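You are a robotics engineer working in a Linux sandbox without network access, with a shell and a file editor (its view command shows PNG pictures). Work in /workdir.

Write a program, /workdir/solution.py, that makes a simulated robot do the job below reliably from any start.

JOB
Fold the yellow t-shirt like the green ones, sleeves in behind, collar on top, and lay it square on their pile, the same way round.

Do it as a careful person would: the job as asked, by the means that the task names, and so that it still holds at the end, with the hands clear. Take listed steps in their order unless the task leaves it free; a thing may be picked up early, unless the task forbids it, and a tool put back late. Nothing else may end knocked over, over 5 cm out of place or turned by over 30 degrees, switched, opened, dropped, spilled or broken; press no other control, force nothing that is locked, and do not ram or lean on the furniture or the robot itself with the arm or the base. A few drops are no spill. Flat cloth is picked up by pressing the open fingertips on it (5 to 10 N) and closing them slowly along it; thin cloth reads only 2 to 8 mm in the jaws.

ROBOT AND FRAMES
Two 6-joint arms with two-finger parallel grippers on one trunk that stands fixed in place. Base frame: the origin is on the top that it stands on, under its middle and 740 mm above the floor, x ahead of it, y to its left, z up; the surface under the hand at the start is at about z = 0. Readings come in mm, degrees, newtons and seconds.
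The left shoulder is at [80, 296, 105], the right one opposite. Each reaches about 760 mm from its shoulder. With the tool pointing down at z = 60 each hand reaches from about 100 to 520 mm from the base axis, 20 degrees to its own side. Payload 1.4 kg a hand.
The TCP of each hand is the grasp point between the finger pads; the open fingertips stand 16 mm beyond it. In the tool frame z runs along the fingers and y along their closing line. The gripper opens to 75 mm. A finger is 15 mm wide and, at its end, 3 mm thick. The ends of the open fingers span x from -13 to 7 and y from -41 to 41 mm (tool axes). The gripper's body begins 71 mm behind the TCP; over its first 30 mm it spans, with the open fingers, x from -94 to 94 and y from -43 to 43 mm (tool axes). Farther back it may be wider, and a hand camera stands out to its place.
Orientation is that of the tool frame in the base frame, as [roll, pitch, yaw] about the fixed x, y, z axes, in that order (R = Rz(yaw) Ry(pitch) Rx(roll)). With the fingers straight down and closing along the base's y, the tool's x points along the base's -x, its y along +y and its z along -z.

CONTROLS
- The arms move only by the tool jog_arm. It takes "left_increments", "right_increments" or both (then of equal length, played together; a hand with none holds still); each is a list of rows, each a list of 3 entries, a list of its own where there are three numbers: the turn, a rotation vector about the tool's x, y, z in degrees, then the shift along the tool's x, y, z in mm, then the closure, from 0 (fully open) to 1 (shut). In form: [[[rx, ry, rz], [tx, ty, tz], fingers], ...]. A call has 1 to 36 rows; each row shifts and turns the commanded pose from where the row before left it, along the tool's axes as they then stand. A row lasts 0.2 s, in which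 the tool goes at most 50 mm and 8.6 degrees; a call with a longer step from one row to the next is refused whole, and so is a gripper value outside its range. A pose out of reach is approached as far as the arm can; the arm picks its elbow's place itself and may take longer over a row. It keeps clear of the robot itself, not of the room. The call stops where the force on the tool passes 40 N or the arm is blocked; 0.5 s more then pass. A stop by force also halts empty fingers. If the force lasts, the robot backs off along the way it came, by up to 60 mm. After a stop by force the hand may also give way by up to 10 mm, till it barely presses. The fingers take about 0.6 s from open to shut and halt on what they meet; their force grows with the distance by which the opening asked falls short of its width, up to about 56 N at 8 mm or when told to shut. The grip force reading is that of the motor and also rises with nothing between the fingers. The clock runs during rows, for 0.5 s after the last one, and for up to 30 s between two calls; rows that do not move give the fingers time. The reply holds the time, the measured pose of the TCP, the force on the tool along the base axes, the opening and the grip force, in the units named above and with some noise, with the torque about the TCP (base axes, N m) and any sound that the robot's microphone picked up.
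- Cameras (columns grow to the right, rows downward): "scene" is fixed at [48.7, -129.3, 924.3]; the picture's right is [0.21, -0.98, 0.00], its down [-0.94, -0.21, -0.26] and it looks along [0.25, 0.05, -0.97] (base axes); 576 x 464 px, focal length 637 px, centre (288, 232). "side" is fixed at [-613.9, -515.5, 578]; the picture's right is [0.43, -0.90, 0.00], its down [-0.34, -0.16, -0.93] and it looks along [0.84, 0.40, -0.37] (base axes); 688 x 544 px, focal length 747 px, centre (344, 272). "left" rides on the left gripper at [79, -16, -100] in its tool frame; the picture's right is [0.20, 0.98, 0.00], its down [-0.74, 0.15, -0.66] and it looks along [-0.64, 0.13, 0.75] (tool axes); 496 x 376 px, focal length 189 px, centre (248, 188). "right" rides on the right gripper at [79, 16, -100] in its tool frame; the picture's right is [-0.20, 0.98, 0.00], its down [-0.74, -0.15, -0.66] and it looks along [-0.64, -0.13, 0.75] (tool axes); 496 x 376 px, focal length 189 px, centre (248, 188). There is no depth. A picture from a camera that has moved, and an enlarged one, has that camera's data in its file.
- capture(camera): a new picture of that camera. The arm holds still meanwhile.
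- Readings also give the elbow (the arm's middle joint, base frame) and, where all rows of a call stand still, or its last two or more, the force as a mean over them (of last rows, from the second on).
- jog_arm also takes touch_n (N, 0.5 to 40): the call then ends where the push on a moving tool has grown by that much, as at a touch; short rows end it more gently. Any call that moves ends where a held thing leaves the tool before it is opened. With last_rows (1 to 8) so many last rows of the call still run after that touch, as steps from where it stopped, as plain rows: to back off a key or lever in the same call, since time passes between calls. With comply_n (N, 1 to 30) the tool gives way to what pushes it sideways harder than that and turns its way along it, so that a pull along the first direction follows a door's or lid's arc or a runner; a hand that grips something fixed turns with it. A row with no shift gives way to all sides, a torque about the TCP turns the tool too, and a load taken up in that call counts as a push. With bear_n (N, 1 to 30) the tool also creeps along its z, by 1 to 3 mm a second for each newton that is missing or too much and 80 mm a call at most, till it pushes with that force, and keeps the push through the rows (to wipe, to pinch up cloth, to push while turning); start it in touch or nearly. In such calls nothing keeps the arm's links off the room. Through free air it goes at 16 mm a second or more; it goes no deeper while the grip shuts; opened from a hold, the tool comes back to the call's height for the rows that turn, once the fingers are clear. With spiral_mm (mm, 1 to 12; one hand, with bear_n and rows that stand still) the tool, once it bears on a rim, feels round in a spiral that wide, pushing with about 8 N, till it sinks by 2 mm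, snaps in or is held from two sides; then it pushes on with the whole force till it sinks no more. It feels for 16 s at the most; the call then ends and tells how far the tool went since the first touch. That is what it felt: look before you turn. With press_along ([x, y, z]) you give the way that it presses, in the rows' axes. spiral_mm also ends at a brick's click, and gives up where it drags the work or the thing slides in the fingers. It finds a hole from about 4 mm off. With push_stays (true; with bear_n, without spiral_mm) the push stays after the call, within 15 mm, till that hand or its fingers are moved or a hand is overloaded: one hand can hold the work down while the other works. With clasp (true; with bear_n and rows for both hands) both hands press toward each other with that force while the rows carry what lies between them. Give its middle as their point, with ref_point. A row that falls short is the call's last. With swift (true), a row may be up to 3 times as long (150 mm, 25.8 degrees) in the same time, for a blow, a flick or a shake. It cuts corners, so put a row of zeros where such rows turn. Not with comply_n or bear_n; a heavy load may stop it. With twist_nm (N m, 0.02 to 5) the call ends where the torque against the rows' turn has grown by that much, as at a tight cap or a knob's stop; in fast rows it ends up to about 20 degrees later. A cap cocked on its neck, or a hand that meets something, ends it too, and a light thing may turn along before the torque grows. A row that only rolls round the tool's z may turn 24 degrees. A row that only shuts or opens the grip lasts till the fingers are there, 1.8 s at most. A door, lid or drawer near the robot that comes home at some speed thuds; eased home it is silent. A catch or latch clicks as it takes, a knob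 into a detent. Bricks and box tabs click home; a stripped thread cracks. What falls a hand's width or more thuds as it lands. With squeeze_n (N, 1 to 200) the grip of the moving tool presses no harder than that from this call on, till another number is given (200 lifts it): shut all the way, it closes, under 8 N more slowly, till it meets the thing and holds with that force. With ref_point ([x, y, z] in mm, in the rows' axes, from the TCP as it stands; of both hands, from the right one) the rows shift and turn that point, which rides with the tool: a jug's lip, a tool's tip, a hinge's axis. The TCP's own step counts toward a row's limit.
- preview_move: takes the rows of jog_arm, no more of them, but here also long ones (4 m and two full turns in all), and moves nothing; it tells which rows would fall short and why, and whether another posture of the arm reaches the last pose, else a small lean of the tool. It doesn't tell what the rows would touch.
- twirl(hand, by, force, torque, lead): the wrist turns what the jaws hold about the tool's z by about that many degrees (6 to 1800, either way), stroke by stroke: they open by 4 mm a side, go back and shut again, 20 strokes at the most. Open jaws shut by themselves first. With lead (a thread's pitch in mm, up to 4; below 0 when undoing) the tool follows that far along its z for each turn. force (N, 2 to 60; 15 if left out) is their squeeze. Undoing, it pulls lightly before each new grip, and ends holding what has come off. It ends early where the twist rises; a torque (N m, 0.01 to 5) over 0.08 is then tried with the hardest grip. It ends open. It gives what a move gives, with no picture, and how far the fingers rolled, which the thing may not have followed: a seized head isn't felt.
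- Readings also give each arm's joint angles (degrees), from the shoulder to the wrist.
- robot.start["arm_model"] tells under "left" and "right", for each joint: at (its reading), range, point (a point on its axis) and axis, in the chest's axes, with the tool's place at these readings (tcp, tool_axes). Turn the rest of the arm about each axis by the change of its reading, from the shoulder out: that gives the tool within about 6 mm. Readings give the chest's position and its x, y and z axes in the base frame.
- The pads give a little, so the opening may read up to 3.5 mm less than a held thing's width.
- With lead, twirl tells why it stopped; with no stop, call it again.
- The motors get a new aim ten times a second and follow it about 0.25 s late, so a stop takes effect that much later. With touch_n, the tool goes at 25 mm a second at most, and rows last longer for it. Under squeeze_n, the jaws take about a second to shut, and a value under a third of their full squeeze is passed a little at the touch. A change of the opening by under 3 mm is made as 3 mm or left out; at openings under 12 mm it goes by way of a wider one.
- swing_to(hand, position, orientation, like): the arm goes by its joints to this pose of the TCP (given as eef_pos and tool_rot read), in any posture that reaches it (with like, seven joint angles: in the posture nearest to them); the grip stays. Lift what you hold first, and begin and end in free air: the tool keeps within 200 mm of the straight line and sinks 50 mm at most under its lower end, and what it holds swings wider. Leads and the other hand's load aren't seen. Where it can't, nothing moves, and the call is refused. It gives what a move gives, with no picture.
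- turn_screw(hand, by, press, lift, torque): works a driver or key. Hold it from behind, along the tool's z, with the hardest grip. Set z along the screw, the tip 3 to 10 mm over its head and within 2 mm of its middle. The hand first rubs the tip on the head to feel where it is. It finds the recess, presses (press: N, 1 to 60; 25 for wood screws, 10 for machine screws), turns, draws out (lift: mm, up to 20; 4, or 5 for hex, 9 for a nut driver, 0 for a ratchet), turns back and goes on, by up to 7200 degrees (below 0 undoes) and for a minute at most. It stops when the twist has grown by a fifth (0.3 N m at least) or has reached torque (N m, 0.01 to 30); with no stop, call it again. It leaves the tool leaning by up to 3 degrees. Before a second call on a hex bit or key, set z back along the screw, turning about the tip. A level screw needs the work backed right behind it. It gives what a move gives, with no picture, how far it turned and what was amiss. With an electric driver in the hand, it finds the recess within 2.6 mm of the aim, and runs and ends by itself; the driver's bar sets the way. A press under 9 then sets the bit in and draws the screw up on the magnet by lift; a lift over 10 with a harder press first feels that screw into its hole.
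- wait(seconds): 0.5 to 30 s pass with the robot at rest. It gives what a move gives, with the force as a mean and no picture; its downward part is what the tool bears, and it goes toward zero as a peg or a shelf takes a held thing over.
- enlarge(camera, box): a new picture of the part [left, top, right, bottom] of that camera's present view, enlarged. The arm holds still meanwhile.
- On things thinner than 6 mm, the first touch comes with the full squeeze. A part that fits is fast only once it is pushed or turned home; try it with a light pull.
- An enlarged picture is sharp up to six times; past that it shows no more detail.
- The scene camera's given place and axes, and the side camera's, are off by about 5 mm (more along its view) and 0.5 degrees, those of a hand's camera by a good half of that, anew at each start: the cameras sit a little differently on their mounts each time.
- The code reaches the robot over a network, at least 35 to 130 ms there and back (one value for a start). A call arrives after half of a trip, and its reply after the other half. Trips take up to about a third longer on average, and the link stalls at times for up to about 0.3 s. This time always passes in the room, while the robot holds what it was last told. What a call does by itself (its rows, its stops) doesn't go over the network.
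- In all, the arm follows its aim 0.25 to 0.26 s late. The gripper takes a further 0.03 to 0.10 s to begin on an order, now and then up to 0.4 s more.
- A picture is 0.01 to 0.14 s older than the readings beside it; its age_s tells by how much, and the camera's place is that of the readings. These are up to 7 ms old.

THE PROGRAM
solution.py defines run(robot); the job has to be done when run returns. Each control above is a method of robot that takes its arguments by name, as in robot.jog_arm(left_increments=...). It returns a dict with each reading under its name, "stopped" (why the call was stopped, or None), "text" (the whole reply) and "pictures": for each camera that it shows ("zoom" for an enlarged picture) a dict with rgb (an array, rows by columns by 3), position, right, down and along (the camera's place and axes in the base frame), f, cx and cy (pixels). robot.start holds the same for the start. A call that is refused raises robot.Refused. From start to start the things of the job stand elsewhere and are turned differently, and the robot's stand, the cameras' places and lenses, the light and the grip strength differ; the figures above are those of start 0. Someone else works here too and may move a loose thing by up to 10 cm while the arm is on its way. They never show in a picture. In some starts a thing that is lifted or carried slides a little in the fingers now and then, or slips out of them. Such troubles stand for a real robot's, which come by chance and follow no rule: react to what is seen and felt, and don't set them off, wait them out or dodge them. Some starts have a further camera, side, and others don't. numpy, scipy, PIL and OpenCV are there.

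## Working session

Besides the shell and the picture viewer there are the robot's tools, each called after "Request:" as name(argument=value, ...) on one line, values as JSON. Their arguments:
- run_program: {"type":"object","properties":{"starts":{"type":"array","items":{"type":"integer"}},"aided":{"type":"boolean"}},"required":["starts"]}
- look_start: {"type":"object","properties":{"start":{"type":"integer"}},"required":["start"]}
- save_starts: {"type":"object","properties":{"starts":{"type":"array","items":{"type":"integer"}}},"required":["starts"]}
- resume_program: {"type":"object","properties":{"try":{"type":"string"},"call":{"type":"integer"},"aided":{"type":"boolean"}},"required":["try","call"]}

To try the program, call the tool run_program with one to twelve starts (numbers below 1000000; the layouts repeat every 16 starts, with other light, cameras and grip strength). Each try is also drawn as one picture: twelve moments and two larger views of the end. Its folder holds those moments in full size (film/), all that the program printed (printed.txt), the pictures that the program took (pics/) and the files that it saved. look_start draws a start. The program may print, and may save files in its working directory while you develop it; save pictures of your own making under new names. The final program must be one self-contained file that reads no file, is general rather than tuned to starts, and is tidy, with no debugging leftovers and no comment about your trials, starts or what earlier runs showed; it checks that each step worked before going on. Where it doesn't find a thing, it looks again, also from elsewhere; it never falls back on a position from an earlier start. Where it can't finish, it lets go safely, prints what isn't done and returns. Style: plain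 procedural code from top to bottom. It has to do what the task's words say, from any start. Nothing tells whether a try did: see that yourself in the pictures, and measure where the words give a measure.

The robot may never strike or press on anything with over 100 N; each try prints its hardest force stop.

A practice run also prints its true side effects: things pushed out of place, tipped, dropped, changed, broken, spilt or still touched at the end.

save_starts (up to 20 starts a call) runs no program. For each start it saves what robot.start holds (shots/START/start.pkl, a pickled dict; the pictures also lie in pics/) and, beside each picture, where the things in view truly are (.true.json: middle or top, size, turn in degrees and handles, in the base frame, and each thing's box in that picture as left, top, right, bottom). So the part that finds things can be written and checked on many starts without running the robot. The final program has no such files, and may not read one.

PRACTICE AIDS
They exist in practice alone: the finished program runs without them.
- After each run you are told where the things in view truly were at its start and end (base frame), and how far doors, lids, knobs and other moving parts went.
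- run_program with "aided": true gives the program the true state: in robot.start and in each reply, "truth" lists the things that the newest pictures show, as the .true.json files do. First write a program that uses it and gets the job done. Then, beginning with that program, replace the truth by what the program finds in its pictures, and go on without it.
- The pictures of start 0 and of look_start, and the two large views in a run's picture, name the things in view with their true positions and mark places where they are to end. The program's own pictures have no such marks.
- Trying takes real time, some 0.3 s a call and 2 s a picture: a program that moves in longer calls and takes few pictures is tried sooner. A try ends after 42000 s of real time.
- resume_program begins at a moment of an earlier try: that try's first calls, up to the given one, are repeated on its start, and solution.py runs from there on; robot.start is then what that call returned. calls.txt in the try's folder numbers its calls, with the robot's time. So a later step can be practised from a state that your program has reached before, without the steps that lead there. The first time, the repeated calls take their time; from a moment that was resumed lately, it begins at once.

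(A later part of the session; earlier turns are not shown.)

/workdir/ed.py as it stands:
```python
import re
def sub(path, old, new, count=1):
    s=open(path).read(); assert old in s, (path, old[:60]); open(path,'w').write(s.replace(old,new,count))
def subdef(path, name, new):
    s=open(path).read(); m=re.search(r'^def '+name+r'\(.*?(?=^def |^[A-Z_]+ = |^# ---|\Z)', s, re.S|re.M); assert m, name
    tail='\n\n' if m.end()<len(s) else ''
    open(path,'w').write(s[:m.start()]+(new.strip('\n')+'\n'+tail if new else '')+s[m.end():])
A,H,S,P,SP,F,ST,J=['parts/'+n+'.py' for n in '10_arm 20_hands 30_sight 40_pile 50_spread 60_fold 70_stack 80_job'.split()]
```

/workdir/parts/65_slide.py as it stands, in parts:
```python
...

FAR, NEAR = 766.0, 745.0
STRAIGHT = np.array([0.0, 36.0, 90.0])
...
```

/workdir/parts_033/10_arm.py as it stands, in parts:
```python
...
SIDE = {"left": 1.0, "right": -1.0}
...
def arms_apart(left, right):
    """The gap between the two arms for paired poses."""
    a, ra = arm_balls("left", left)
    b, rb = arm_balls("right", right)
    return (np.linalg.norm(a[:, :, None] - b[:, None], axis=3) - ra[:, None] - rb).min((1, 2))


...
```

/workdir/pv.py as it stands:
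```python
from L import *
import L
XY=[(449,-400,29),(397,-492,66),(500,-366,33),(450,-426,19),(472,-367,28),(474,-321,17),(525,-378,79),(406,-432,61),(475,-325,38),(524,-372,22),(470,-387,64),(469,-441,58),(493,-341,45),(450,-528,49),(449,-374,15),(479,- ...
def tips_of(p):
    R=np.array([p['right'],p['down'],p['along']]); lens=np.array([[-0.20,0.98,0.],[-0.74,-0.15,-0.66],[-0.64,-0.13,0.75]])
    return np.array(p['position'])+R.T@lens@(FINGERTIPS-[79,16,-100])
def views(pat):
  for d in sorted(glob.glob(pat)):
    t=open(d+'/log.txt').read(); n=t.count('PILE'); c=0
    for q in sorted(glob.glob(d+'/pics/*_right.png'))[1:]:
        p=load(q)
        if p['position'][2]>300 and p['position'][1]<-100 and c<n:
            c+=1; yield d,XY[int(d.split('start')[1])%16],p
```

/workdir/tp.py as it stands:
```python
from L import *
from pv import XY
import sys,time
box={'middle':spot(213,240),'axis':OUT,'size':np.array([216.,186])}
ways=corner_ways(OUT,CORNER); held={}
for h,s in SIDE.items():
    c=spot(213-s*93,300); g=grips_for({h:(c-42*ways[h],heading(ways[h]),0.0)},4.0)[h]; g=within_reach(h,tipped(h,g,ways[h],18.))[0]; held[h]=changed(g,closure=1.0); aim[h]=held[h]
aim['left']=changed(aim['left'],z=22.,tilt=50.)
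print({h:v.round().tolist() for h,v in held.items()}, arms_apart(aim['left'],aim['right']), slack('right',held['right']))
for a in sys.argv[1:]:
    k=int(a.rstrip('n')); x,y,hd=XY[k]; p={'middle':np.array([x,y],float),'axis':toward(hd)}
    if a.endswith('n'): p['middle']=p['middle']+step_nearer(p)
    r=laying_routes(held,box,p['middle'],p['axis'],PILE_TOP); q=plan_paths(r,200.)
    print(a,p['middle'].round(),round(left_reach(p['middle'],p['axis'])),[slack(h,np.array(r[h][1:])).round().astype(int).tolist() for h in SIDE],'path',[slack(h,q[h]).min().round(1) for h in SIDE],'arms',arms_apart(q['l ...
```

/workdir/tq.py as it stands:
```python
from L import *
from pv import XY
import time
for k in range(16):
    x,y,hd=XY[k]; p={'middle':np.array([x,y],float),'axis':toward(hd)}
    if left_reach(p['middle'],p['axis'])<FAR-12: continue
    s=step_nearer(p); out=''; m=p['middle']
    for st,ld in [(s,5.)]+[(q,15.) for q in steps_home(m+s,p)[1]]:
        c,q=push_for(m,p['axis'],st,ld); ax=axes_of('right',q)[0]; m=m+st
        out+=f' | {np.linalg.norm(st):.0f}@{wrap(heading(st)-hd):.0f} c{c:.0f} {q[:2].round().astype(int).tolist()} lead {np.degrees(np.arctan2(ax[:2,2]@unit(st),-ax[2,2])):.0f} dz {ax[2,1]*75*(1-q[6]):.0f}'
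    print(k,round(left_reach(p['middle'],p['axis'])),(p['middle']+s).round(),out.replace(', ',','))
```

```bash
cd /workdir && python - <<'E'
from ed import *
SL='parts/65_slide.py'
sub(SL,'FAR, NEAR = 766.0, 745.0','FAR, NEAR = 786.0, 764.0')
E
python tq.py; cat >> tp.py <<'E'
    if arms_apart(q['left'],q['right']).min()<25 or len(q['left'])>45:
        for h in SIDE: print('    ',np.array(r[h])[:,3:6].round().astype(int).tolist())
E
python tp.py 1n 6n 7n 10n 11n 13n | sed 's/np.float64//g;s/, /,/g'
```

```text
1 895 [ 368. -355.]  | 140@36 c38 [426,-630] lead -20 dz 6 | 82@-90 c0 [265,-309] lead 15 dz -0 | 113@-180 c21 [498,-266] lead -5 dz 0
3 780 [ 443. -407.]  | 20@90 c32 [487,-533] lead -20 dz 3 | 20@-90 c1 [407,-300] lead 15 dz 0
6 860 [ 483. -287.]  | 100@36 c137 [585,-506] lead -36 dz 11 | 81@-180 c33 [508,-156] lead -15 dz -3 | 59@-90 c0 [356,-345] lead 15 dz 0
7 830 [ 397. -363.]  | 70@36 c18 [423,-572] lead -10 dz 3 | 57@180 c13 [462,-245] lead 5 dz -3 | 41@-90 c3 [271,-357] lead 15 dz -3
9 777 [ 517. -353.]  | 20@90 c82 [566,-477] lead -25 dz 11 | 20@-90 c1 [474,-249] lead 15 dz -0
10 815 [ 407. -356.]  | 70@90 c69 [572,-437] lead -30 dz 0 | 70@-90 c0 [306,-307] lead 15 dz 0
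11 852 [ 367. -377.]  | 120@90 c100 [565,-501] lead -35 dz 0 | 120@-90 c1 [271,-318] lead 15 dz 0
13 909 [ 314. -410.]  | 180@90 c136 [535,-602] lead -36 dz 11 | 180@-90 c1 [229,-336] lead 15 dz 0
{'left': [320.0,96.0,4.0,17.0,-5.0,-74.0,1.0],'right': [394.0,24.0,4.0,13.0,19.0,-9.0,1.0]} [71.87972931] [15.68578512]
1n [ 368. -355.] 755 [[11,23,36,34,5,11,37,35,8],[34,4,3,2,3,15,3,4,4]] path [(3.9),(0.5)] arms -39.0 72 [758,756,704,663,643]
     [[50,-5,-74],[64,4,-45],[72,16,-5],[72,20,-6],[68,36,-13],[92,-4,-8],[88,4,-7],[80,16,-30],[72,28,-71],[52,32,-100]]
     [[13,19,-9],[28,28,-21],[32,52,-58],[40,48,-49],[40,44,-53],[40,-52,55],[36,-44,55],[16,44,-84],[0,24,-89],[-4,16,-83]]
6n [ 483. -287.] 760 [[11,23,36,34,4,2,6,17,6],[34,4,3,2,11,5,3,8,3]] path [(3.3),(0.3)] arms 33.0 37 [763,761,707,664,643]
7n [ 397. -363.] 761 [[11,23,36,38,3,3,26,26,16],[34,4,3,1,2,2,2,5,5]] path [(4.5),(0.6)] arms 38.0 37 [764,762,716,680,664]
10n [ 407. -356.] 764 [[11,23,36,38,4,3,15,28,15],[34,4,3,2,5,2,2,4,4]] path [(1.1),(0.9)] arms -32.0 72 [767,765,717,680,662]
     [[50,-5,-74],[64,4,-45],[72,16,-5],[72,20,-6],[72,32,-10],[96,4,-6],[92,12,-5],[72,24,-35],[56,32,-79],[56,24,-95]]
     [[13,19,-9],[28,28,-21],[32,52,-58],[40,48,-49],[36,44,-57],[40,-52,55],[32,52,-65],[16,44,-83],[4,28,-85],[0,16,-81]]
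11n [ 367. -377.] 760 [[11,23,36,38,5,4,22,26,16],[34,4,3,3,2,2,3,9,3]] path [(3.2),(0.8)] arms -37.0 72 [763,761,716,680,664]
     [[50,-5,-74],[64,4,-45],[72,16,-5],[72,20,-6],[72,32,-10],[96,-8,-9],[88,0,-7],[72,20,-34],[56,32,-78],[56,24,-94]]
     [[13,19,-9],[28,28,-21],[32,52,-58],[40,48,-49],[44,44,-49],[40,-52,55],[40,56,-57],[16,44,-83],[4,24,-84],[-4,16,-80]]
13n [ 314. -410.] 761 [[11,23,36,40,4,20,33,30,23],[34,4,3,1,14,31,1,4,2]] path [(3.3),(0.4)] arms -42.0 72 [764,762,721,690,676]
     [[50,-5,-74],[64,4,-45],[72,16,-5],[72,20,-6],[72,28,-9],[96,-8,-8],[96,-8,7],[84,-4,-26],[76,28,-66],[80,24,-83]]
     [[13,19,-9],[28,28,-21],[32,52,-58],[40,48,-49],[48,40,-43],[44,-44,55],[52,36,-34],[12,40,-87],[0,32,-86],[-8,16,-81]]
```

```bash
cd /workdir && ls && wc -l parts/*.py && cat parts/05_dev.py parts/10_arm.py
```

```text
L.py
b.sh
bs.py
bv.py
ed.py
exp.py
exp_016.py
exp_side.py
fv.py
hd.py
hd2.py
hd3.py
hv.py
kin.py
m2.py
mock.py
motion.py
packs.py
parts
parts_017
parts_018
parts_019
parts_026
parts_029
parts_030
parts_033
parts_old
pics
pv.py
runs
rv.py
rv2.py
s1.py
s2.py
s3.py
shots
solution.py
start0
sv.py
sv2.py
t.py
t2.py
t3.py
tp.py
tq.py
util.py
v
vw.py
x_fold.py
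x_hang.py
x_push.py
x_res.py
   44 parts/05_dev.py
  258 parts/10_arm.py
  242 parts/20_hands.py
  187 parts/30_sight.py
   95 parts/40_pile.py
  221 parts/50_spread.py
  170 parts/60_fold.py
   79 parts/65_slide.py
  230 parts/70_stack.py
   52 parts/80_job.py
 1578 total
CAP = 260.0
import numpy as np; np.set_printoptions(suppress=True, linewidth=250)
def log(*a):
    with open("log.txt", "a") as f:
        print(*a, file=f)


def check_paths(paths):
    if last["time"] > CAP and not room.get("capped"):
        room["capped"] = True
        raise Unfinished("time cap")
    for h, p in paths.items():
        s = slack(h, p)
        if s.min() < -2.5: log("REACH", h, s.min().round(1), p[s.argmin()].round())
    both = [paths.get(h, aim[h][None]) for h in SIDE]
    n = max(len(b) for b in both)
    g = arms_apart(*[b[np.minimum(np.arange(n), len(b) - 1)] for b in both])
    if g.min() < 22: log("ARMS", g.min().round(), g.argmin(), n, [b[min(g.argmin(), len(b) - 1), :6].round().astype(int).tolist() for b in both])


def show(tag="", hands=("left", "right")):
    log(tag, last["time"], *[f"{h[0]} {measured(h)[:6].round().astype(int).tolist()} e{(measured(h)-aim[h])[:3].round().astype(int).tolist()} gap {last[h+'_finger_gap']}".replace(", ", ",") for h in hands])


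def told(r):
    for t in r.get("truth", []):
        if "yellow" in t["name"]:
            log("   truth", str([t["own_corners"], t["neck"], t["lies_open"], t["top_z"], t["corners"]]).replace(".0,", ",").replace(".0]", "]").replace(" ", ""))
        elif "green" in t["name"] and room.get(("green", t["centre"][2] > 20)) != t["centre"]:
            room["green", t["centre"][2] > 20] = t["centre"]; log("   green", t["centre"], t["yaw"] + 90, t["tilt"])


def boxed(b):
    log("BOX", last["time"], b["middle"].round(), round(heading(b["axis"])), b["size"].round(), round(b["fill"], 2), round(b["out"]))


def peek(robot):
    p = 0.5 * (aim["left"][:3] + aim["right"][:3]); p[2] = max(p[2] - 110, 60)
    if room.get("side"):
        u, z = project(room["side"], p); r = 230 * room["side"]["f"] / z
        told(robot.enlarge(camera="side", box=[int(max(0, u[0] - r)), int(max(0, u[1] - r)), int(min(688, u[0] + r)), int(min(544, u[1] + r))]))
    told(robot.capture(camera="right")); robot.capture(camera="left")


import cv2
import numpy as np
from scipy import interpolate, ndimage, optimize, spatial
from scipy.spatial.transform import Rotation as Rot

# ---------------------------------------------------------------- the arms
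# A hand's pose is [x, y, z, tilt, lean, spin, closure]: the fingertips stand at x, y, z; the fingers
# tilt from straight down away from the arm's base, lean sideways, and spin about themselves.

SIDE = {"left": 1.0, "right": -1.0}
OTHER = {"left": "right", "right": "left"}
DOWN = np.diag([-1.0, 1.0, -1.0])
UPPER_ARM, FOREARM, FOREARM_BEND = 264.0, 252.2, 13.76
WRIST, HAND, HAND_OFFSET = 74.0, 165.7, 44.5
FINGERTIPS = np.array([-3.0, 0.0, 16.0])
JOINT_LOW = np.array([-135.0, -83.0, 7.0, -84.0, 8.0, -113.0])
JOINT_HIGH = np.array([135.0, 113.0, 169.0, 84.0, 172.0, 113.0])
MAST = np.array([[0.0, 0.0, 0.0], [0.0, 0.0, 70.0], [-200.0, 0.0, 750.0]])
UP = np.array([0.0, 0.0, 1.0])

room = {"wall": (np.array([0.70, 0.714, 0.0]), 541.0)}
aim = {}
last = {}


class Unfinished(Exception):
    """The job cannot go on; the message tells why."""


def unit(v):
    return np.asarray(v, float) / max(np.linalg.norm(v), 1e-9)


def heading(v):
    return np.degrees(np.arctan2(v[1], v[0]))


def toward(degrees):
    return np.array([np.cos(np.radians(degrees)), np.sin(np.radians(degrees))])


def left_of(v):
    return np.array([-v[1], v[0]])


def wrap(degrees):
    return (degrees + 180.0) % 360.0 - 180.0


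def foot(hand):
    return np.array([60.0, 300.0 * SIDE[hand], 0.0])


def reach(hand, p):
    return np.linalg.norm(p[:2] - foot(hand)[:2])


def facing(hand, p):
    p = np.asarray(p, float)
    return np.degrees(np.arctan2(p[..., 1] - foot(hand)[1], p[..., 0] - foot(hand)[0]))


def axes_of(hand, poses):
    """Tool axes (n, 3, 3) of poses (n, 7)."""
    poses = np.atleast_2d(poses)
    wrist = Rot.from_euler("YXZ", poses[:, 3:6] * [-1, 1, -1], degrees=True)
    return (Rot.from_euler("z", facing(hand, poses)[:, None], degrees=True) * wrist).as_matrix() @ DOWN


def pose_of(hand, p, axes, closure):
    """The pose with the fingertips at p and these tool axes; or one pose for each of many axes."""
    turned = Rot.from_euler("z", -facing(hand, p), degrees=True) * Rot.from_matrix(axes @ DOWN)
    poses = np.zeros(np.shape(axes)[:-2] + (7,))
    poses[..., :3], poses[..., 3:6], poses[..., 6] = p, turned.as_euler("YXZ", degrees=True) * [-1, 1, -1], closure
    return poses


def posture(hand, poses):
    """Joint angles and the places of the arm's parts for poses (n, 7)."""
    poses = np.atleast_2d(poses)
    R = axes_of(hand, poses)
    p = poses[:, :3] - R @ FINGERTIPS
    x, z = R[:, :, 0], R[:, :, 2]
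    root = foot(hand) + 105.0 * UP
    w = p - HAND_OFFSET * x - HAND * z - root
    yaw = np.arctan2(w[:, 1], w[:, 0])
    out = np.stack([np.cos(yaw), np.sin(yaw), 0 * yaw], 1)
    pitch = np.arctan2((z * out).sum(1), z[:, 2]) % (2 * np.pi)
    r = (w * out).sum(1) - 20.0 - WRIST * np.sin(pitch)
    h = w[:, 2] - WRIST * np.cos(pitch)
    cosine = (r * r + h * h - UPPER_ARM ** 2 - FOREARM ** 2) / (2 * UPPER_ARM * FOREARM)
    bend = np.arccos(np.clip(cosine, -1, 1))
    shoulder = np.arctan2(r, h) - np.arctan2(FOREARM * np.sin(bend), UPPER_ARM + FOREARM * np.cos(bend))
    elbow = bend + np.radians(FOREARM_BEND)
    x0 = np.cos(pitch)[:, None] * out - np.sin(pitch)[:, None] * UP
    roll = np.arctan2((x * np.cross(z, x0)).sum(1), (x * x0).sum(1))
    swing = np.arccos(np.clip((z * np.cross(UP, out)).sum(1), -1, 1))
    angles = np.degrees(np.stack([yaw, shoulder, elbow, pitch - shoulder - elbow, swing, roll], 1))
    parts = {
        "shoulder": root + 20.0 * out,
        "elbow": root + (20.0 + UPPER_ARM * np.sin(shoulder))[:, None] * out + UPPER_ARM * np.cos(shoulder)[:, None] * UP,
        "wrist": root + (20.0 + r)[:, None] * out + h[:, None] * UP,
        "cuff": root + w,
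        "body": p + R @ np.array([-44.0, 0.0, -90.0]),
        "camera": p + R @ np.array([79.0, -16.0 * SIDE[hand], -100.0]),
        "motor": root + w - 50.0 * x0,
        "tip": poses[:, :3],
    }
    return angles, 200.0 * (np.interp(poses[:, 2], [15.0, 40.0, 160.0], [0.68, 0.84, 0.95]) - cosine), parts


def segment_distance(p, a, b):
    d = b - a
    s = np.clip(((p - a) * d).sum(-1) / (d * d).sum(-1), 0, 1)
    return np.linalg.norm(p - a - s[..., None] * d, axis=-1)


def slack(hand, poses):
    """How far poses stay inside the joints' ranges and clear of robot and room; below 0 they don't."""
    angles, stretch, parts = posture(hand, poses)
    normal, wall = room["wall"]
    gaps = [segment_distance(parts["camera"], parts["shoulder"], parts["elbow"]) - 62.0,
            np.linalg.norm(parts["camera"] - parts["shoulder"], axis=1) - 85.0,
            parts["camera"][:, 2] - 32.0, parts["body"][:, 2] - 48.0]
    for name, radius in (("tip", 22.0), ("camera", 28.0), ("body", 62.0), ("cuff", 50.0), ("motor", 45.0), ("wrist", 55.0)):
        at = parts[name]
        gaps += [wall - 10.0 - radius - at @ normal,
                 segment_distance(at, foot(hand), foot(hand) + 105.0 * UP) - 45.0 - radius,
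                 segment_distance(at, MAST[0], MAST[1]) - 55.0 - radius,
                 segment_distance(at, MAST[1], MAST[2]) - 28.0 - radius]
    in_range = np.minimum(angles - JOINT_LOW, JOINT_HIGH - angles).min(1)
    return np.minimum(np.minimum(in_range, stretch), np.min(gaps, axis=0) / 2.0)


def arm_balls(hand, poses):
    """The arm as a chain of balls: middles (n, m, 3) and radii (m)."""
    parts = posture(hand, poses)[2]
    balls = [(parts["camera"], 26.0), (parts["body"], 60.0), (parts["cuff"], 48.0), (parts["motor"], 42.0), (parts["tip"], 14.0),
             (0.5 * (parts["tip"] + parts["body"]), 38.0)]
    for a, b in (("shoulder", "elbow"), ("elbow", "wrist")):
        balls += [(parts[a] + s * (parts[b] - parts[a]) + 20.0 * UP, 48.0) for s in (0.25, 0.5, 0.75, 1.0)]
    return np.stack([b[0] for b in balls], 1), np.array([b[1] for b in balls])


def arms_apart(left, right):
    """The gap between the two arms for paired poses."""
    a, ra = arm_balls("left", left)
    b, rb = arm_balls("right", right)
    return (np.linalg.norm(a[:, :, None] - b[:, None], axis=3) - ra[:, None] - rb).min((1, 2))


def within_reach(hand, poses):
    """The poses, each with its tilt changed as little as the arm needs."""
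    poses = np.array(np.atleast_2d(poses), float)
    changes = np.array(sorted(np.arange(-60.0, 121.0, 3.0), key=abs))
    tried = np.repeat(poses[:, None], len(changes), 1)
    tried[:, :, 3] += changes
    room_left = slack(hand, tried.reshape(-1, 7)).reshape(len(poses), -1)
    return tried[np.arange(len(poses)), np.argmax(np.minimum(room_left, 0.0), axis=1)]


def plan_paths(routes, speed):
    """One pose a row for each hand, through its waypoints; the hands pass their waypoints together."""
    count = max(len(r) for r in routes.values())
    points = {h: np.array([aim[h]] + [r[min(i, len(r) - 1)] for i in range(count)], float)
              for h, r in routes.items()}
    spans = np.max([np.abs(np.diff(w, axis=0) * [1, 1, 1, 3, 3, 3, 60]).max(1) for w in points.values()], axis=0)
    marks = np.concatenate([[0.0]] + [i + np.linspace(0, 1, int(s / 12.0) + 2)[1:] for i, s in enumerate(spans)])
    fine, cost = {}, np.full(len(marks) - 1, 1e-4)
    for hand, w in points.items():
        path = within_reach(hand, np.stack([np.interp(marks, np.arange(count + 1), c) for c in w.T], 1))
        path[1:-1, 3] = ndimage.uniform_filter1d(path[:, 3], 3, mode="nearest")[1:-1]
        path[0] = w[0]
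        R = Rot.from_matrix(axes_of(hand, path))
        turn = np.degrees((R[:-1].inv() * R[1:]).magnitude())
        shift = np.linalg.norm(np.diff(path[:, :3] - R.apply(FINGERTIPS), axis=0), axis=1)
        cost = np.max([cost, shift / (0.2 * speed), turn / (8.0 if speed <= 245 else 16.0), np.abs(np.diff(path[:, 6])) / 0.34], axis=0)
        fine[hand] = path
    clock = np.concatenate([[0.0], np.cumsum(cost)])
    ticks = np.linspace(0, clock[-1], int(np.ceil(clock[-1] - 1e-6)) + 1)[1:]
    return {h: np.stack([np.interp(ticks, clock, c) for c in path.T], 1) for h, path in fine.items()}


def measured(hand):
    axes = Rot.from_euler("xyz", last[hand + "_tool_rot"], degrees=True).as_matrix()
    gap = last[hand + "_finger_gap"]
    closure = 1.0 if gap < 12.0 else opening(gap)
    return pose_of(hand, np.array(last[hand + "_eef_pos"], float) + axes @ FINGERTIPS, axes, closure)


def anchor(robot, hand):
    """Makes the commanded pose known again: the hand is sent to where it stands."""
    aim[hand] = measured(hand)
    try:
        last.update(robot.swing_to(hand=hand, position=last[hand + "_eef_pos"], orientation=last[hand + "_tool_rot"]))
    except robot.Refused as e:
        log("ANCHOR", e)  # DEV
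        pass


def rows_of(hand, path):
    """The rows that take a hand from where it is aimed through a path's poses."""
    poses = np.vstack([aim[hand], path])
    R = Rot.from_matrix(axes_of(hand, poses))
    turns = (R[:-1].inv() * R[1:]).as_rotvec(degrees=True)
    shifts = R[:-1].inv().apply(np.diff(poses[:, :3] - R.apply(FINGERTIPS), axis=0))
    return [[t.tolist(), s.tolist(), float(np.clip(c, 0, 1))] for t, s, c in zip(turns, shifts, poses[1:, 6])]


def can_follow(robot, routes):
    """Whether the robot says that the hands would get through these routes."""
    paths = plan_paths(routes, 240.0)
    rows = {h + "_increments": rows_of(h, p[np.unique(np.linspace(0, len(p) - 1, 30).astype(int))]) for h, p in paths.items()}
    try:
        reply = robot.preview_move(**rows)
    except robot.Refused as e:
        log("PREVIEW REFUSED", e)  # DEV
        return True
    log("  preview", [(k, str(v)[:100]) for k, v in reply.items() if "fall short" in k])  # DEV
    return not any("would fall short" in key for key in reply)


def play(robot, paths):
    """Sends the hands along paths of one pose a row. False if the robot stopped short."""
    count = max(len(p) for p in paths.values())
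    paths = {h: np.asarray(p)[np.minimum(np.arange(count), len(p) - 1)] for h, p in paths.items()}
    for first in range(0, count, 36):
        rows = {hand + "_increments": rows_of(hand, path[first:first + 36]) for hand, path in paths.items()}
        swift = any(np.linalg.norm(turn) > 8.55 or np.linalg.norm(shift) > 49.5 for some in rows.values() for turn, shift, _ in some)
        reply = robot.jog_arm(**rows, **({"swift": True} if swift else {}))
        last.update(reply)
        for hand, path in paths.items():
            aim[hand] = np.array(path[first:first + 36][-1])
        if reply["stopped"] or any("out of reach" in key for key in reply):
            log("STOP", reply["stopped"], [str(v)[:90] for k, v in reply.items() if "out of reach" in k], [(measured(h)[:3].round().tolist(), last[h + "_force"]) for h in paths])  # DEV
            for hand in paths:
                anchor(robot, hand)
            return False
    return True


def move(robot, routes, speed=240.0, rest=0):
    paths = plan_paths(routes, speed)
    check_paths(paths)  # DEV
    return play(robot, {h: np.vstack([p] + [p[-1:]] * rest) for h, p in paths.items()})


def changed(pose, xy=None, z=None, tilt=None, lean=None, spin=None, closure=None):
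    """A copy of a pose with some of its values replaced."""
    pose = np.array(pose, float)
    for where, value in ((slice(0, 2), xy), (2, z), (3, tilt), (4, lean), (5, spin), (6, closure)):
        if value is not None:
            pose[where] = value
    return pose


def opening(mm):
    return 1.0 - mm / 75.0
```

```bash
cd /workdir && cat parts/00*.py parts/20_hands.py
```

```text
# ---------------------------------------------------------------- handling cloth

ELBOW_ROOM = 36.0


def parked(hand):
    """A pose that leaves the table free for the scene camera."""
    return np.array([*{"left": (60.0, 480.0), "right": (130.0, -510.0)}[hand], 110.0, 0.0, 0.0, 0.0, opening(40)])


def ready(hand):
    """The pose by way of which a hand leaves its parking place and returns to it."""
    return changed(parked(hand), xy=foot(hand)[:2] + [190.0, -20.0 * SIDE[hand]], z=130.0)


def grip_choices(hand, xy, closing, leeway, z):
    """Poses that pinch at a point along a heading, as (cost, pose), best first."""
    ways = np.array([(closing + half + turn, tilt, lean, abs(turn), abs(lean))
                     for half in (0.0, 180.0) for turn in np.arange(-leeway, leeway + 1.0, 15.0)
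                     for tilt in np.arange(-60.0, 61.0, 5.0) for lean in (0.0, -10.0, 10.0, -20.0, 20.0)])
    axes = Rot.from_euler("ZYX", np.stack([ways[:, 0] - 90.0, -ways[:, 1], ways[:, 2]], 1), degrees=True).as_matrix() @ DOWN
    poses = pose_of(hand, np.array([xy[0], xy[1], z]), axes, 0.0)
    out = 10.0 * unit(xy - foot(hand)[:2])
    fits = np.min([slack(hand, poses + [*step, 0, 0, 0, 0]) for step in ((0, 0, 0), (*out, 30), (*-out, 30))], axis=0) >= 0
    radial = np.abs(np.sin(np.radians(poses[:, 5]))) * max(reach(hand, xy) - 380.0, 0.0)
    cost = np.abs(ways[:, 1]) + 4.0 * ways[:, 4] + 0.35 * ways[:, 3] + 0.04 * np.abs(poses[:, 5]) + 0.4 * radial
    return [(cost[i], poses[i]) for i in np.argsort(cost) if fits[i]]


def holds(hand):
    return 0.8 < last[hand + "_finger_gap"] < 25.0 and aim[hand][6] > 0.99


def route_to(hand, pose, clear):
    """Waypoints through free air to a pose."""
    route = [changed(aim[hand], z=max(aim[hand][2], clear))]
    if SIDE[hand] * (aim[hand][1] - foot(hand)[1]) > 60.0 and aim[hand][0] < 200.0:
        route.append(changed(ready(hand), spin=0.4 * pose[5], closure=pose[6]))
    return route + [changed(pose, z=max(pose[2], clear)), pose]


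def give_of(hand, xy):
    """How far beyond the fingertips the soft arm has to be sent to press with about 7 N."""
    return 13.0 + 0.04 * max(reach(hand, xy) - 240.0, 0.0)


def droop_of(hand, xy):
    """How much lower than they read the fingertips of a far stretched arm may stand."""
    return 0.12 * max(reach(hand, xy) - 430.0, 0.0)


def closing_line(hand, pose, way):
    """The level direction in which the fingers close, the one of its two senses that lies nearer to way."""
    line = unit(axes_of(hand, pose)[0, :2, 1])
    return line if line @ way > 0 else -line


def pinch(robot, grips, inward, wanted=None, gap=36.0, clear=75.0, press=True):
    """Presses the open fingertips on the cloth and closes them. grips: hand -> pose; inward: hand -> way into the cloth.

    With wanted (hand -> depth) a hand takes an edge: its camera sets one finger about so far inside that edge,
    and the hand moves as it closes, so that this finger stands still.
    Returns the holds: for each hand its pose and how far inside the edge it has closed."""
    lines = {h: closing_line(h, g, inward[h]) for h, g in grips.items()}
    slides = {h: (0.5 * gap if wanted else 8.0) * line for h, line in lines.items()}
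    starts = {h: changed(g, g[:2] - slides[h], closure=opening(gap)) for h, g in grips.items()}
    hovers = {h: changed(s, z=s[2] + 20.0 + droop_of(h, s)) for h, s in starts.items()}
    routes = {h: route_to(h, hover, starts[h][2] + clear) for h, hover in hovers.items()}
    longest = max(len(r) for r in routes.values())
    if not move(robot, {h: r[:1] * (longest - len(r)) + r for h, r in routes.items()}, speed=300.0):
        return {}
    show("  hover", grips)  # DEV
    lows = {h: changed(s, s[:2] - 0.5 * np.clip(measured(h)[:2] - s[:2], -12.0, 12.0),
                       s[2] + (7.0 - 0.8 * give_of(h, s) + 0.5 * droop_of(h, s) if press else 0.0)) for h, s in starts.items()}
    play(robot, {h: np.array([0.5 * (hovers[h] + low), low, low]) for h, low in lows.items()})
    wanted, astray = wanted or dict.fromkeys(grips, 0.0), list(grips) if wanted else []
    depths = dict(wanted)
    for moves_left in (2, 1, 0):
        paths = {}
        for hand in astray:
            inside = edge_under(robot.capture(camera=hand)["pictures"][hand], measured(hand)[:3], lines[hand])
            depths[hand] = wanted[hand] if inside is None else inside + 0.5 * gap
            log("  edge", hand, inside, measured(hand)[:3].round())  # DEV
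            if abs(wanted[hand] - depths[hand]) > 7.0 and moves_left:
                top = max(hovers[hand][2], measured(hand)[2] + 16.0)
                lifted = changed(lows[hand], z=top)
                step = np.clip(wanted[hand] - depths[hand], -25.0, 25.0) * lines[hand]
                lows[hand] = within_reach(hand, changed(lows[hand], lows[hand][:2] + step))[0]
                over = changed(lows[hand], z=top)
                paths[hand] = np.array([lifted, lifted, over, 0.5 * (over + lows[hand]), lows[hand], lows[hand]])
        astray = list(paths)
        if paths:
            play(robot, paths)
    held, paths = {}, {}
    for hand, grip in grips.items():
        at, slide = measured(hand), slides[hand]
        held[hand] = changed(grip, at[:2] + slide, at[2], closure=1.0), wanted[hand] + np.clip(depths[hand] - wanted[hand], -10.0, 10.0)
        deeper = max(aim[hand][2] - at[2] + give_of(hand, at), 3.0) if press else 0.0
        back = unit(foot(hand)[:2] - at[:2])
        pressed = changed(aim[hand], aim[hand][:2] + 0.7 * deeper * back, aim[hand][2] - deeper)
        paths[hand] = pressed, changed(pressed, pressed[:2] + slide + 0.6 * droop_of(hand, at) * back, pressed[2] - 2.0, closure=1.0)
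    for _ in range(3):
        pressed = {h: changed(p[0], closure=aim[h][6]) for h, p in paths.items()}
        if play(robot, {h: np.vstack([0.5 * (aim[h] + pressed[h]), np.linspace(pressed[h], p[1], 6), p[1]]) for h, p in paths.items()}):
            break
    show("  pinch", grips)  # DEV
    return held


def take_hold(robot, grips, inward, depths=None, gap=36.0, least=0.0, aside=0.0):
    """Pinches; a hand that holds nothing, or less than least, tries again farther in and aside. Returns the holds, or None."""
    if grips is None:
        log("NO GRIP")  # DEV
        return None
    held = pinch(robot, grips, inward, depths, gap)
    again = {h: changed(g, g[:2] + 6.0 * inward[h] + aside) for h, g in grips.items() if not holds(h) or last[h + "_finger_gap"] < least}
    if again:
        move(robot, {h: [changed(aim[h], closure=opening(30.0)), changed(aim[h], z=grips[h][2] + 50.0, closure=opening(30.0))] for h in again})
        held.update(pinch(robot, again, inward, depths and {h: depths[h] + 6.0 for h in again}, gap + 6.0, 50.0))
    if all(holds(hand) for hand in grips):
        return held
    let_go(robot)
    return None


def carry(robot, routes, speed, rest=0):
    """Moves hands that hold cloth. If one loses it or is stopped, both set it down and the answer is False."""
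    if move(robot, routes, speed, rest) and all(holds(hand) for hand in routes):
        return True
    let_go(robot)
    return False


def set_down(robot, routes, speed):
    """Carries cloth along routes; their last step makes up for how far the soft arms have trailed until then."""
    if not carry(robot, {h: route[:-1] for h, route in routes.items()}, speed):
        return False
    lags = {h: np.clip(aim[h][:2] - measured(h)[:2], -12.0, 12.0) for h in routes}
    return carry(robot, {h: [changed(route[-1], route[-1][:2] + lags[h])] for h, route in routes.items()}, 0.7 * speed)


def held_at(hand, xy, z):
    """The pose of a hand that holds cloth at a point, as upright as it can."""
    return changed(aim[hand], xy, z, tilt=min(aim[hand][3], 20.0), lean=0.0)


def is_parked(hand):
    return np.linalg.norm(aim[hand][:3] - parked(hand)[:3]) < 1.0


def park(robot, leads):
    """Sends hands to their parking places by way of leads (hand -> waypoints); one by one if they are stopped."""
    routes = {h: lead + [ready(h), parked(h)] for h, lead in leads.items() if not is_parked(h)}
    if not routes or move(robot, routes, speed=300.0):
        return
    for hand in 2 * list(routes):
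        clear = changed(aim[hand], aim[hand][:2] + 0.25 * (ready(hand)[:2] - aim[hand][:2]), max(aim[hand][2], 100.0) + 20.0)
        if is_parked(hand) or move(robot, {hand: [clear, ready(hand), parked(hand)]}):
            continue
        axes = axes_of(hand, ready(hand))[0]
        try:
            last.update(robot.swing_to(hand=hand, position=(ready(hand)[:3] - axes @ FINGERTIPS).tolist(),
                                       orientation=Rot.from_matrix(axes).as_euler("xyz", degrees=True).tolist()))
            aim[hand] = changed(ready(hand), closure=aim[hand][6])
        except robot.Refused:
            continue


def let_go(robot, away=None, gap=24.0, hands=tuple(SIDE), stay=False):
    """Lowers what the hands hold, opens them, strokes the cloth out along away (hand -> step) and parks them."""
    shut = [hand for hand in hands if aim[hand][6] > 0.9]
    high = [hand for hand in shut if holds(hand) and aim[hand][2] > 90.0]
    if high:
        move(robot, {h: [changed(aim[h], z=70.0)] for h in high})
    if shut:
        play(robot, {h: np.array([changed(aim[h], z=aim[h][2] + k, closure=opening(gap)) for k in (0.6, 1.2, 1.8)]) for h in shut})
    leads = {h: 2 * [changed(aim[h], z=max(aim[h][2], 110.0))] for h in hands}
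    for hand in shut:
        off = aim[hand][:2] + (away[hand] if away else 0.0)
        leads[hand] = [changed(aim[hand], off, aim[hand][2] + (25.0 if aim[hand][3] < 60.0 else 6.0), closure=opening(gap)),
                       changed(aim[hand], off + 30.0 * unit(ready(hand)[:2] - off), aim[hand][2] + 80.0, closure=opening(gap))]
    if stay:
        move(robot, leads, speed=300.0)
    else:
        park(robot, leads)


def carried(hand, grip, xy, z, upright=1.0, turn=0.0):
    """The pose of a hand that has carried its hold elsewhere, turned it, and come so much of the way upright."""
    spin = grip[5] + wrap(facing(hand, xy) - facing(hand, grip)) - turn
    return changed(grip, xy, z, (1.0 - upright) * grip[3], (1.0 - upright) * grip[4], spin, 1.0)


def grips_for(wishes, z=0.0):
    """The best poses to pinch with, or None. wishes: hand -> (point, closing heading, leeway)."""
    choices = {}
    for hand, (xy, closing, leeway) in wishes.items():
        choices[hand] = grip_choices(hand, np.asarray(xy, float), closing, leeway, z)[:100]
        if not choices[hand]:
            return None
    if len(choices) == 1:
        return {hand: found[0][1] for hand, found in choices.items()}
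    pairs = sorted(((a + b, left, right) for a, left in choices["left"] for b, right in choices["right"]), key=lambda p: p[0])
    clear = arms_apart(np.array([p[1] for p in pairs]), np.array([p[2] for p in pairs])) >= ELBOW_ROOM
    return dict(zip(SIDE, pairs[np.argmax(clear)][1:])) if clear.any() else None


def leaned_apart(routes, gap=ELBOW_ROOM):
    """Routes of both hands, with the hands leaned and spun as little as it takes to keep the arms a gap apart."""
    leans, spins = np.array([(lean, spin) for lean in np.arange(0.0, 41.0, 5.0) for spin in (0.0, -15.0, 15.0)]).T
    i, j = np.indices((len(leans), len(leans))).reshape(2, -1)
    cost = leans[i] ** 2 + leans[j] ** 2 + 2.0 * (spins[i] ** 2 + spins[j] ** 2)
    result = {hand: [] for hand in SIDE}
    for poses in zip(routes["left"], routes["right"]):
        hinge = np.array([*left_of(unit(poses[0][:2] - poses[1][:2])), 0.0])
        tried = []
        for hand, pose in zip(SIDE, poses):
            turns = Rot.from_rotvec(np.outer(leans, SIDE[hand] * hinge), degrees=True) * Rot.from_rotvec(np.outer(spins, UP), degrees=True)
            tried.append(within_reach(hand, pose_of(hand, pose[:3], turns.as_matrix() @ axes_of(hand, pose)[0], pose[6])))
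        fits = np.minimum(slack("left", tried[0]), 0.0)[i] + np.minimum(slack("right", tried[1]), 0.0)[j]
        best = np.argmax(300.0 * (np.minimum(arms_apart(tried[0][i], tried[1][j]), gap) + 3.0 * fits) - cost)
        result["left"].append(tried[0][i[best]])
        result["right"].append(tried[1][j[best]])
    return result


def tipped(hand, pose, way, degrees):
    """The pose with the hand's body leaned toward a level direction."""
    turn = Rot.from_rotvec(degrees * np.array([*left_of(unit(way)), 0.0]), degrees=True)
    return pose_of(hand, pose[:3], turn.as_matrix() @ axes_of(hand, pose)[0], pose[6])


def arc(hand, hold, step, end, rise, tip):
    """Waypoints that carry a held edge over by a step; the hand ends higher by end and leaned that way by tip."""
    lift = 0.5 * give_of(hand, hold)
    route = [changed(hold, z=hold[2] + lift)]
    for s in np.linspace(0.0, 1.0, 7)[1:]:
        z = hold[2] + lift + (end - lift) * s + rise * np.linalg.norm(step) * np.sin(np.pi * s)
        route.append(tipped(hand, carried(hand, hold, hold[:2] + (0.5 - 0.5 * np.cos(np.pi * s)) * step, z, s), step, tip * s))
    return routecat: 'parts/00*.py': No such file or directory
```

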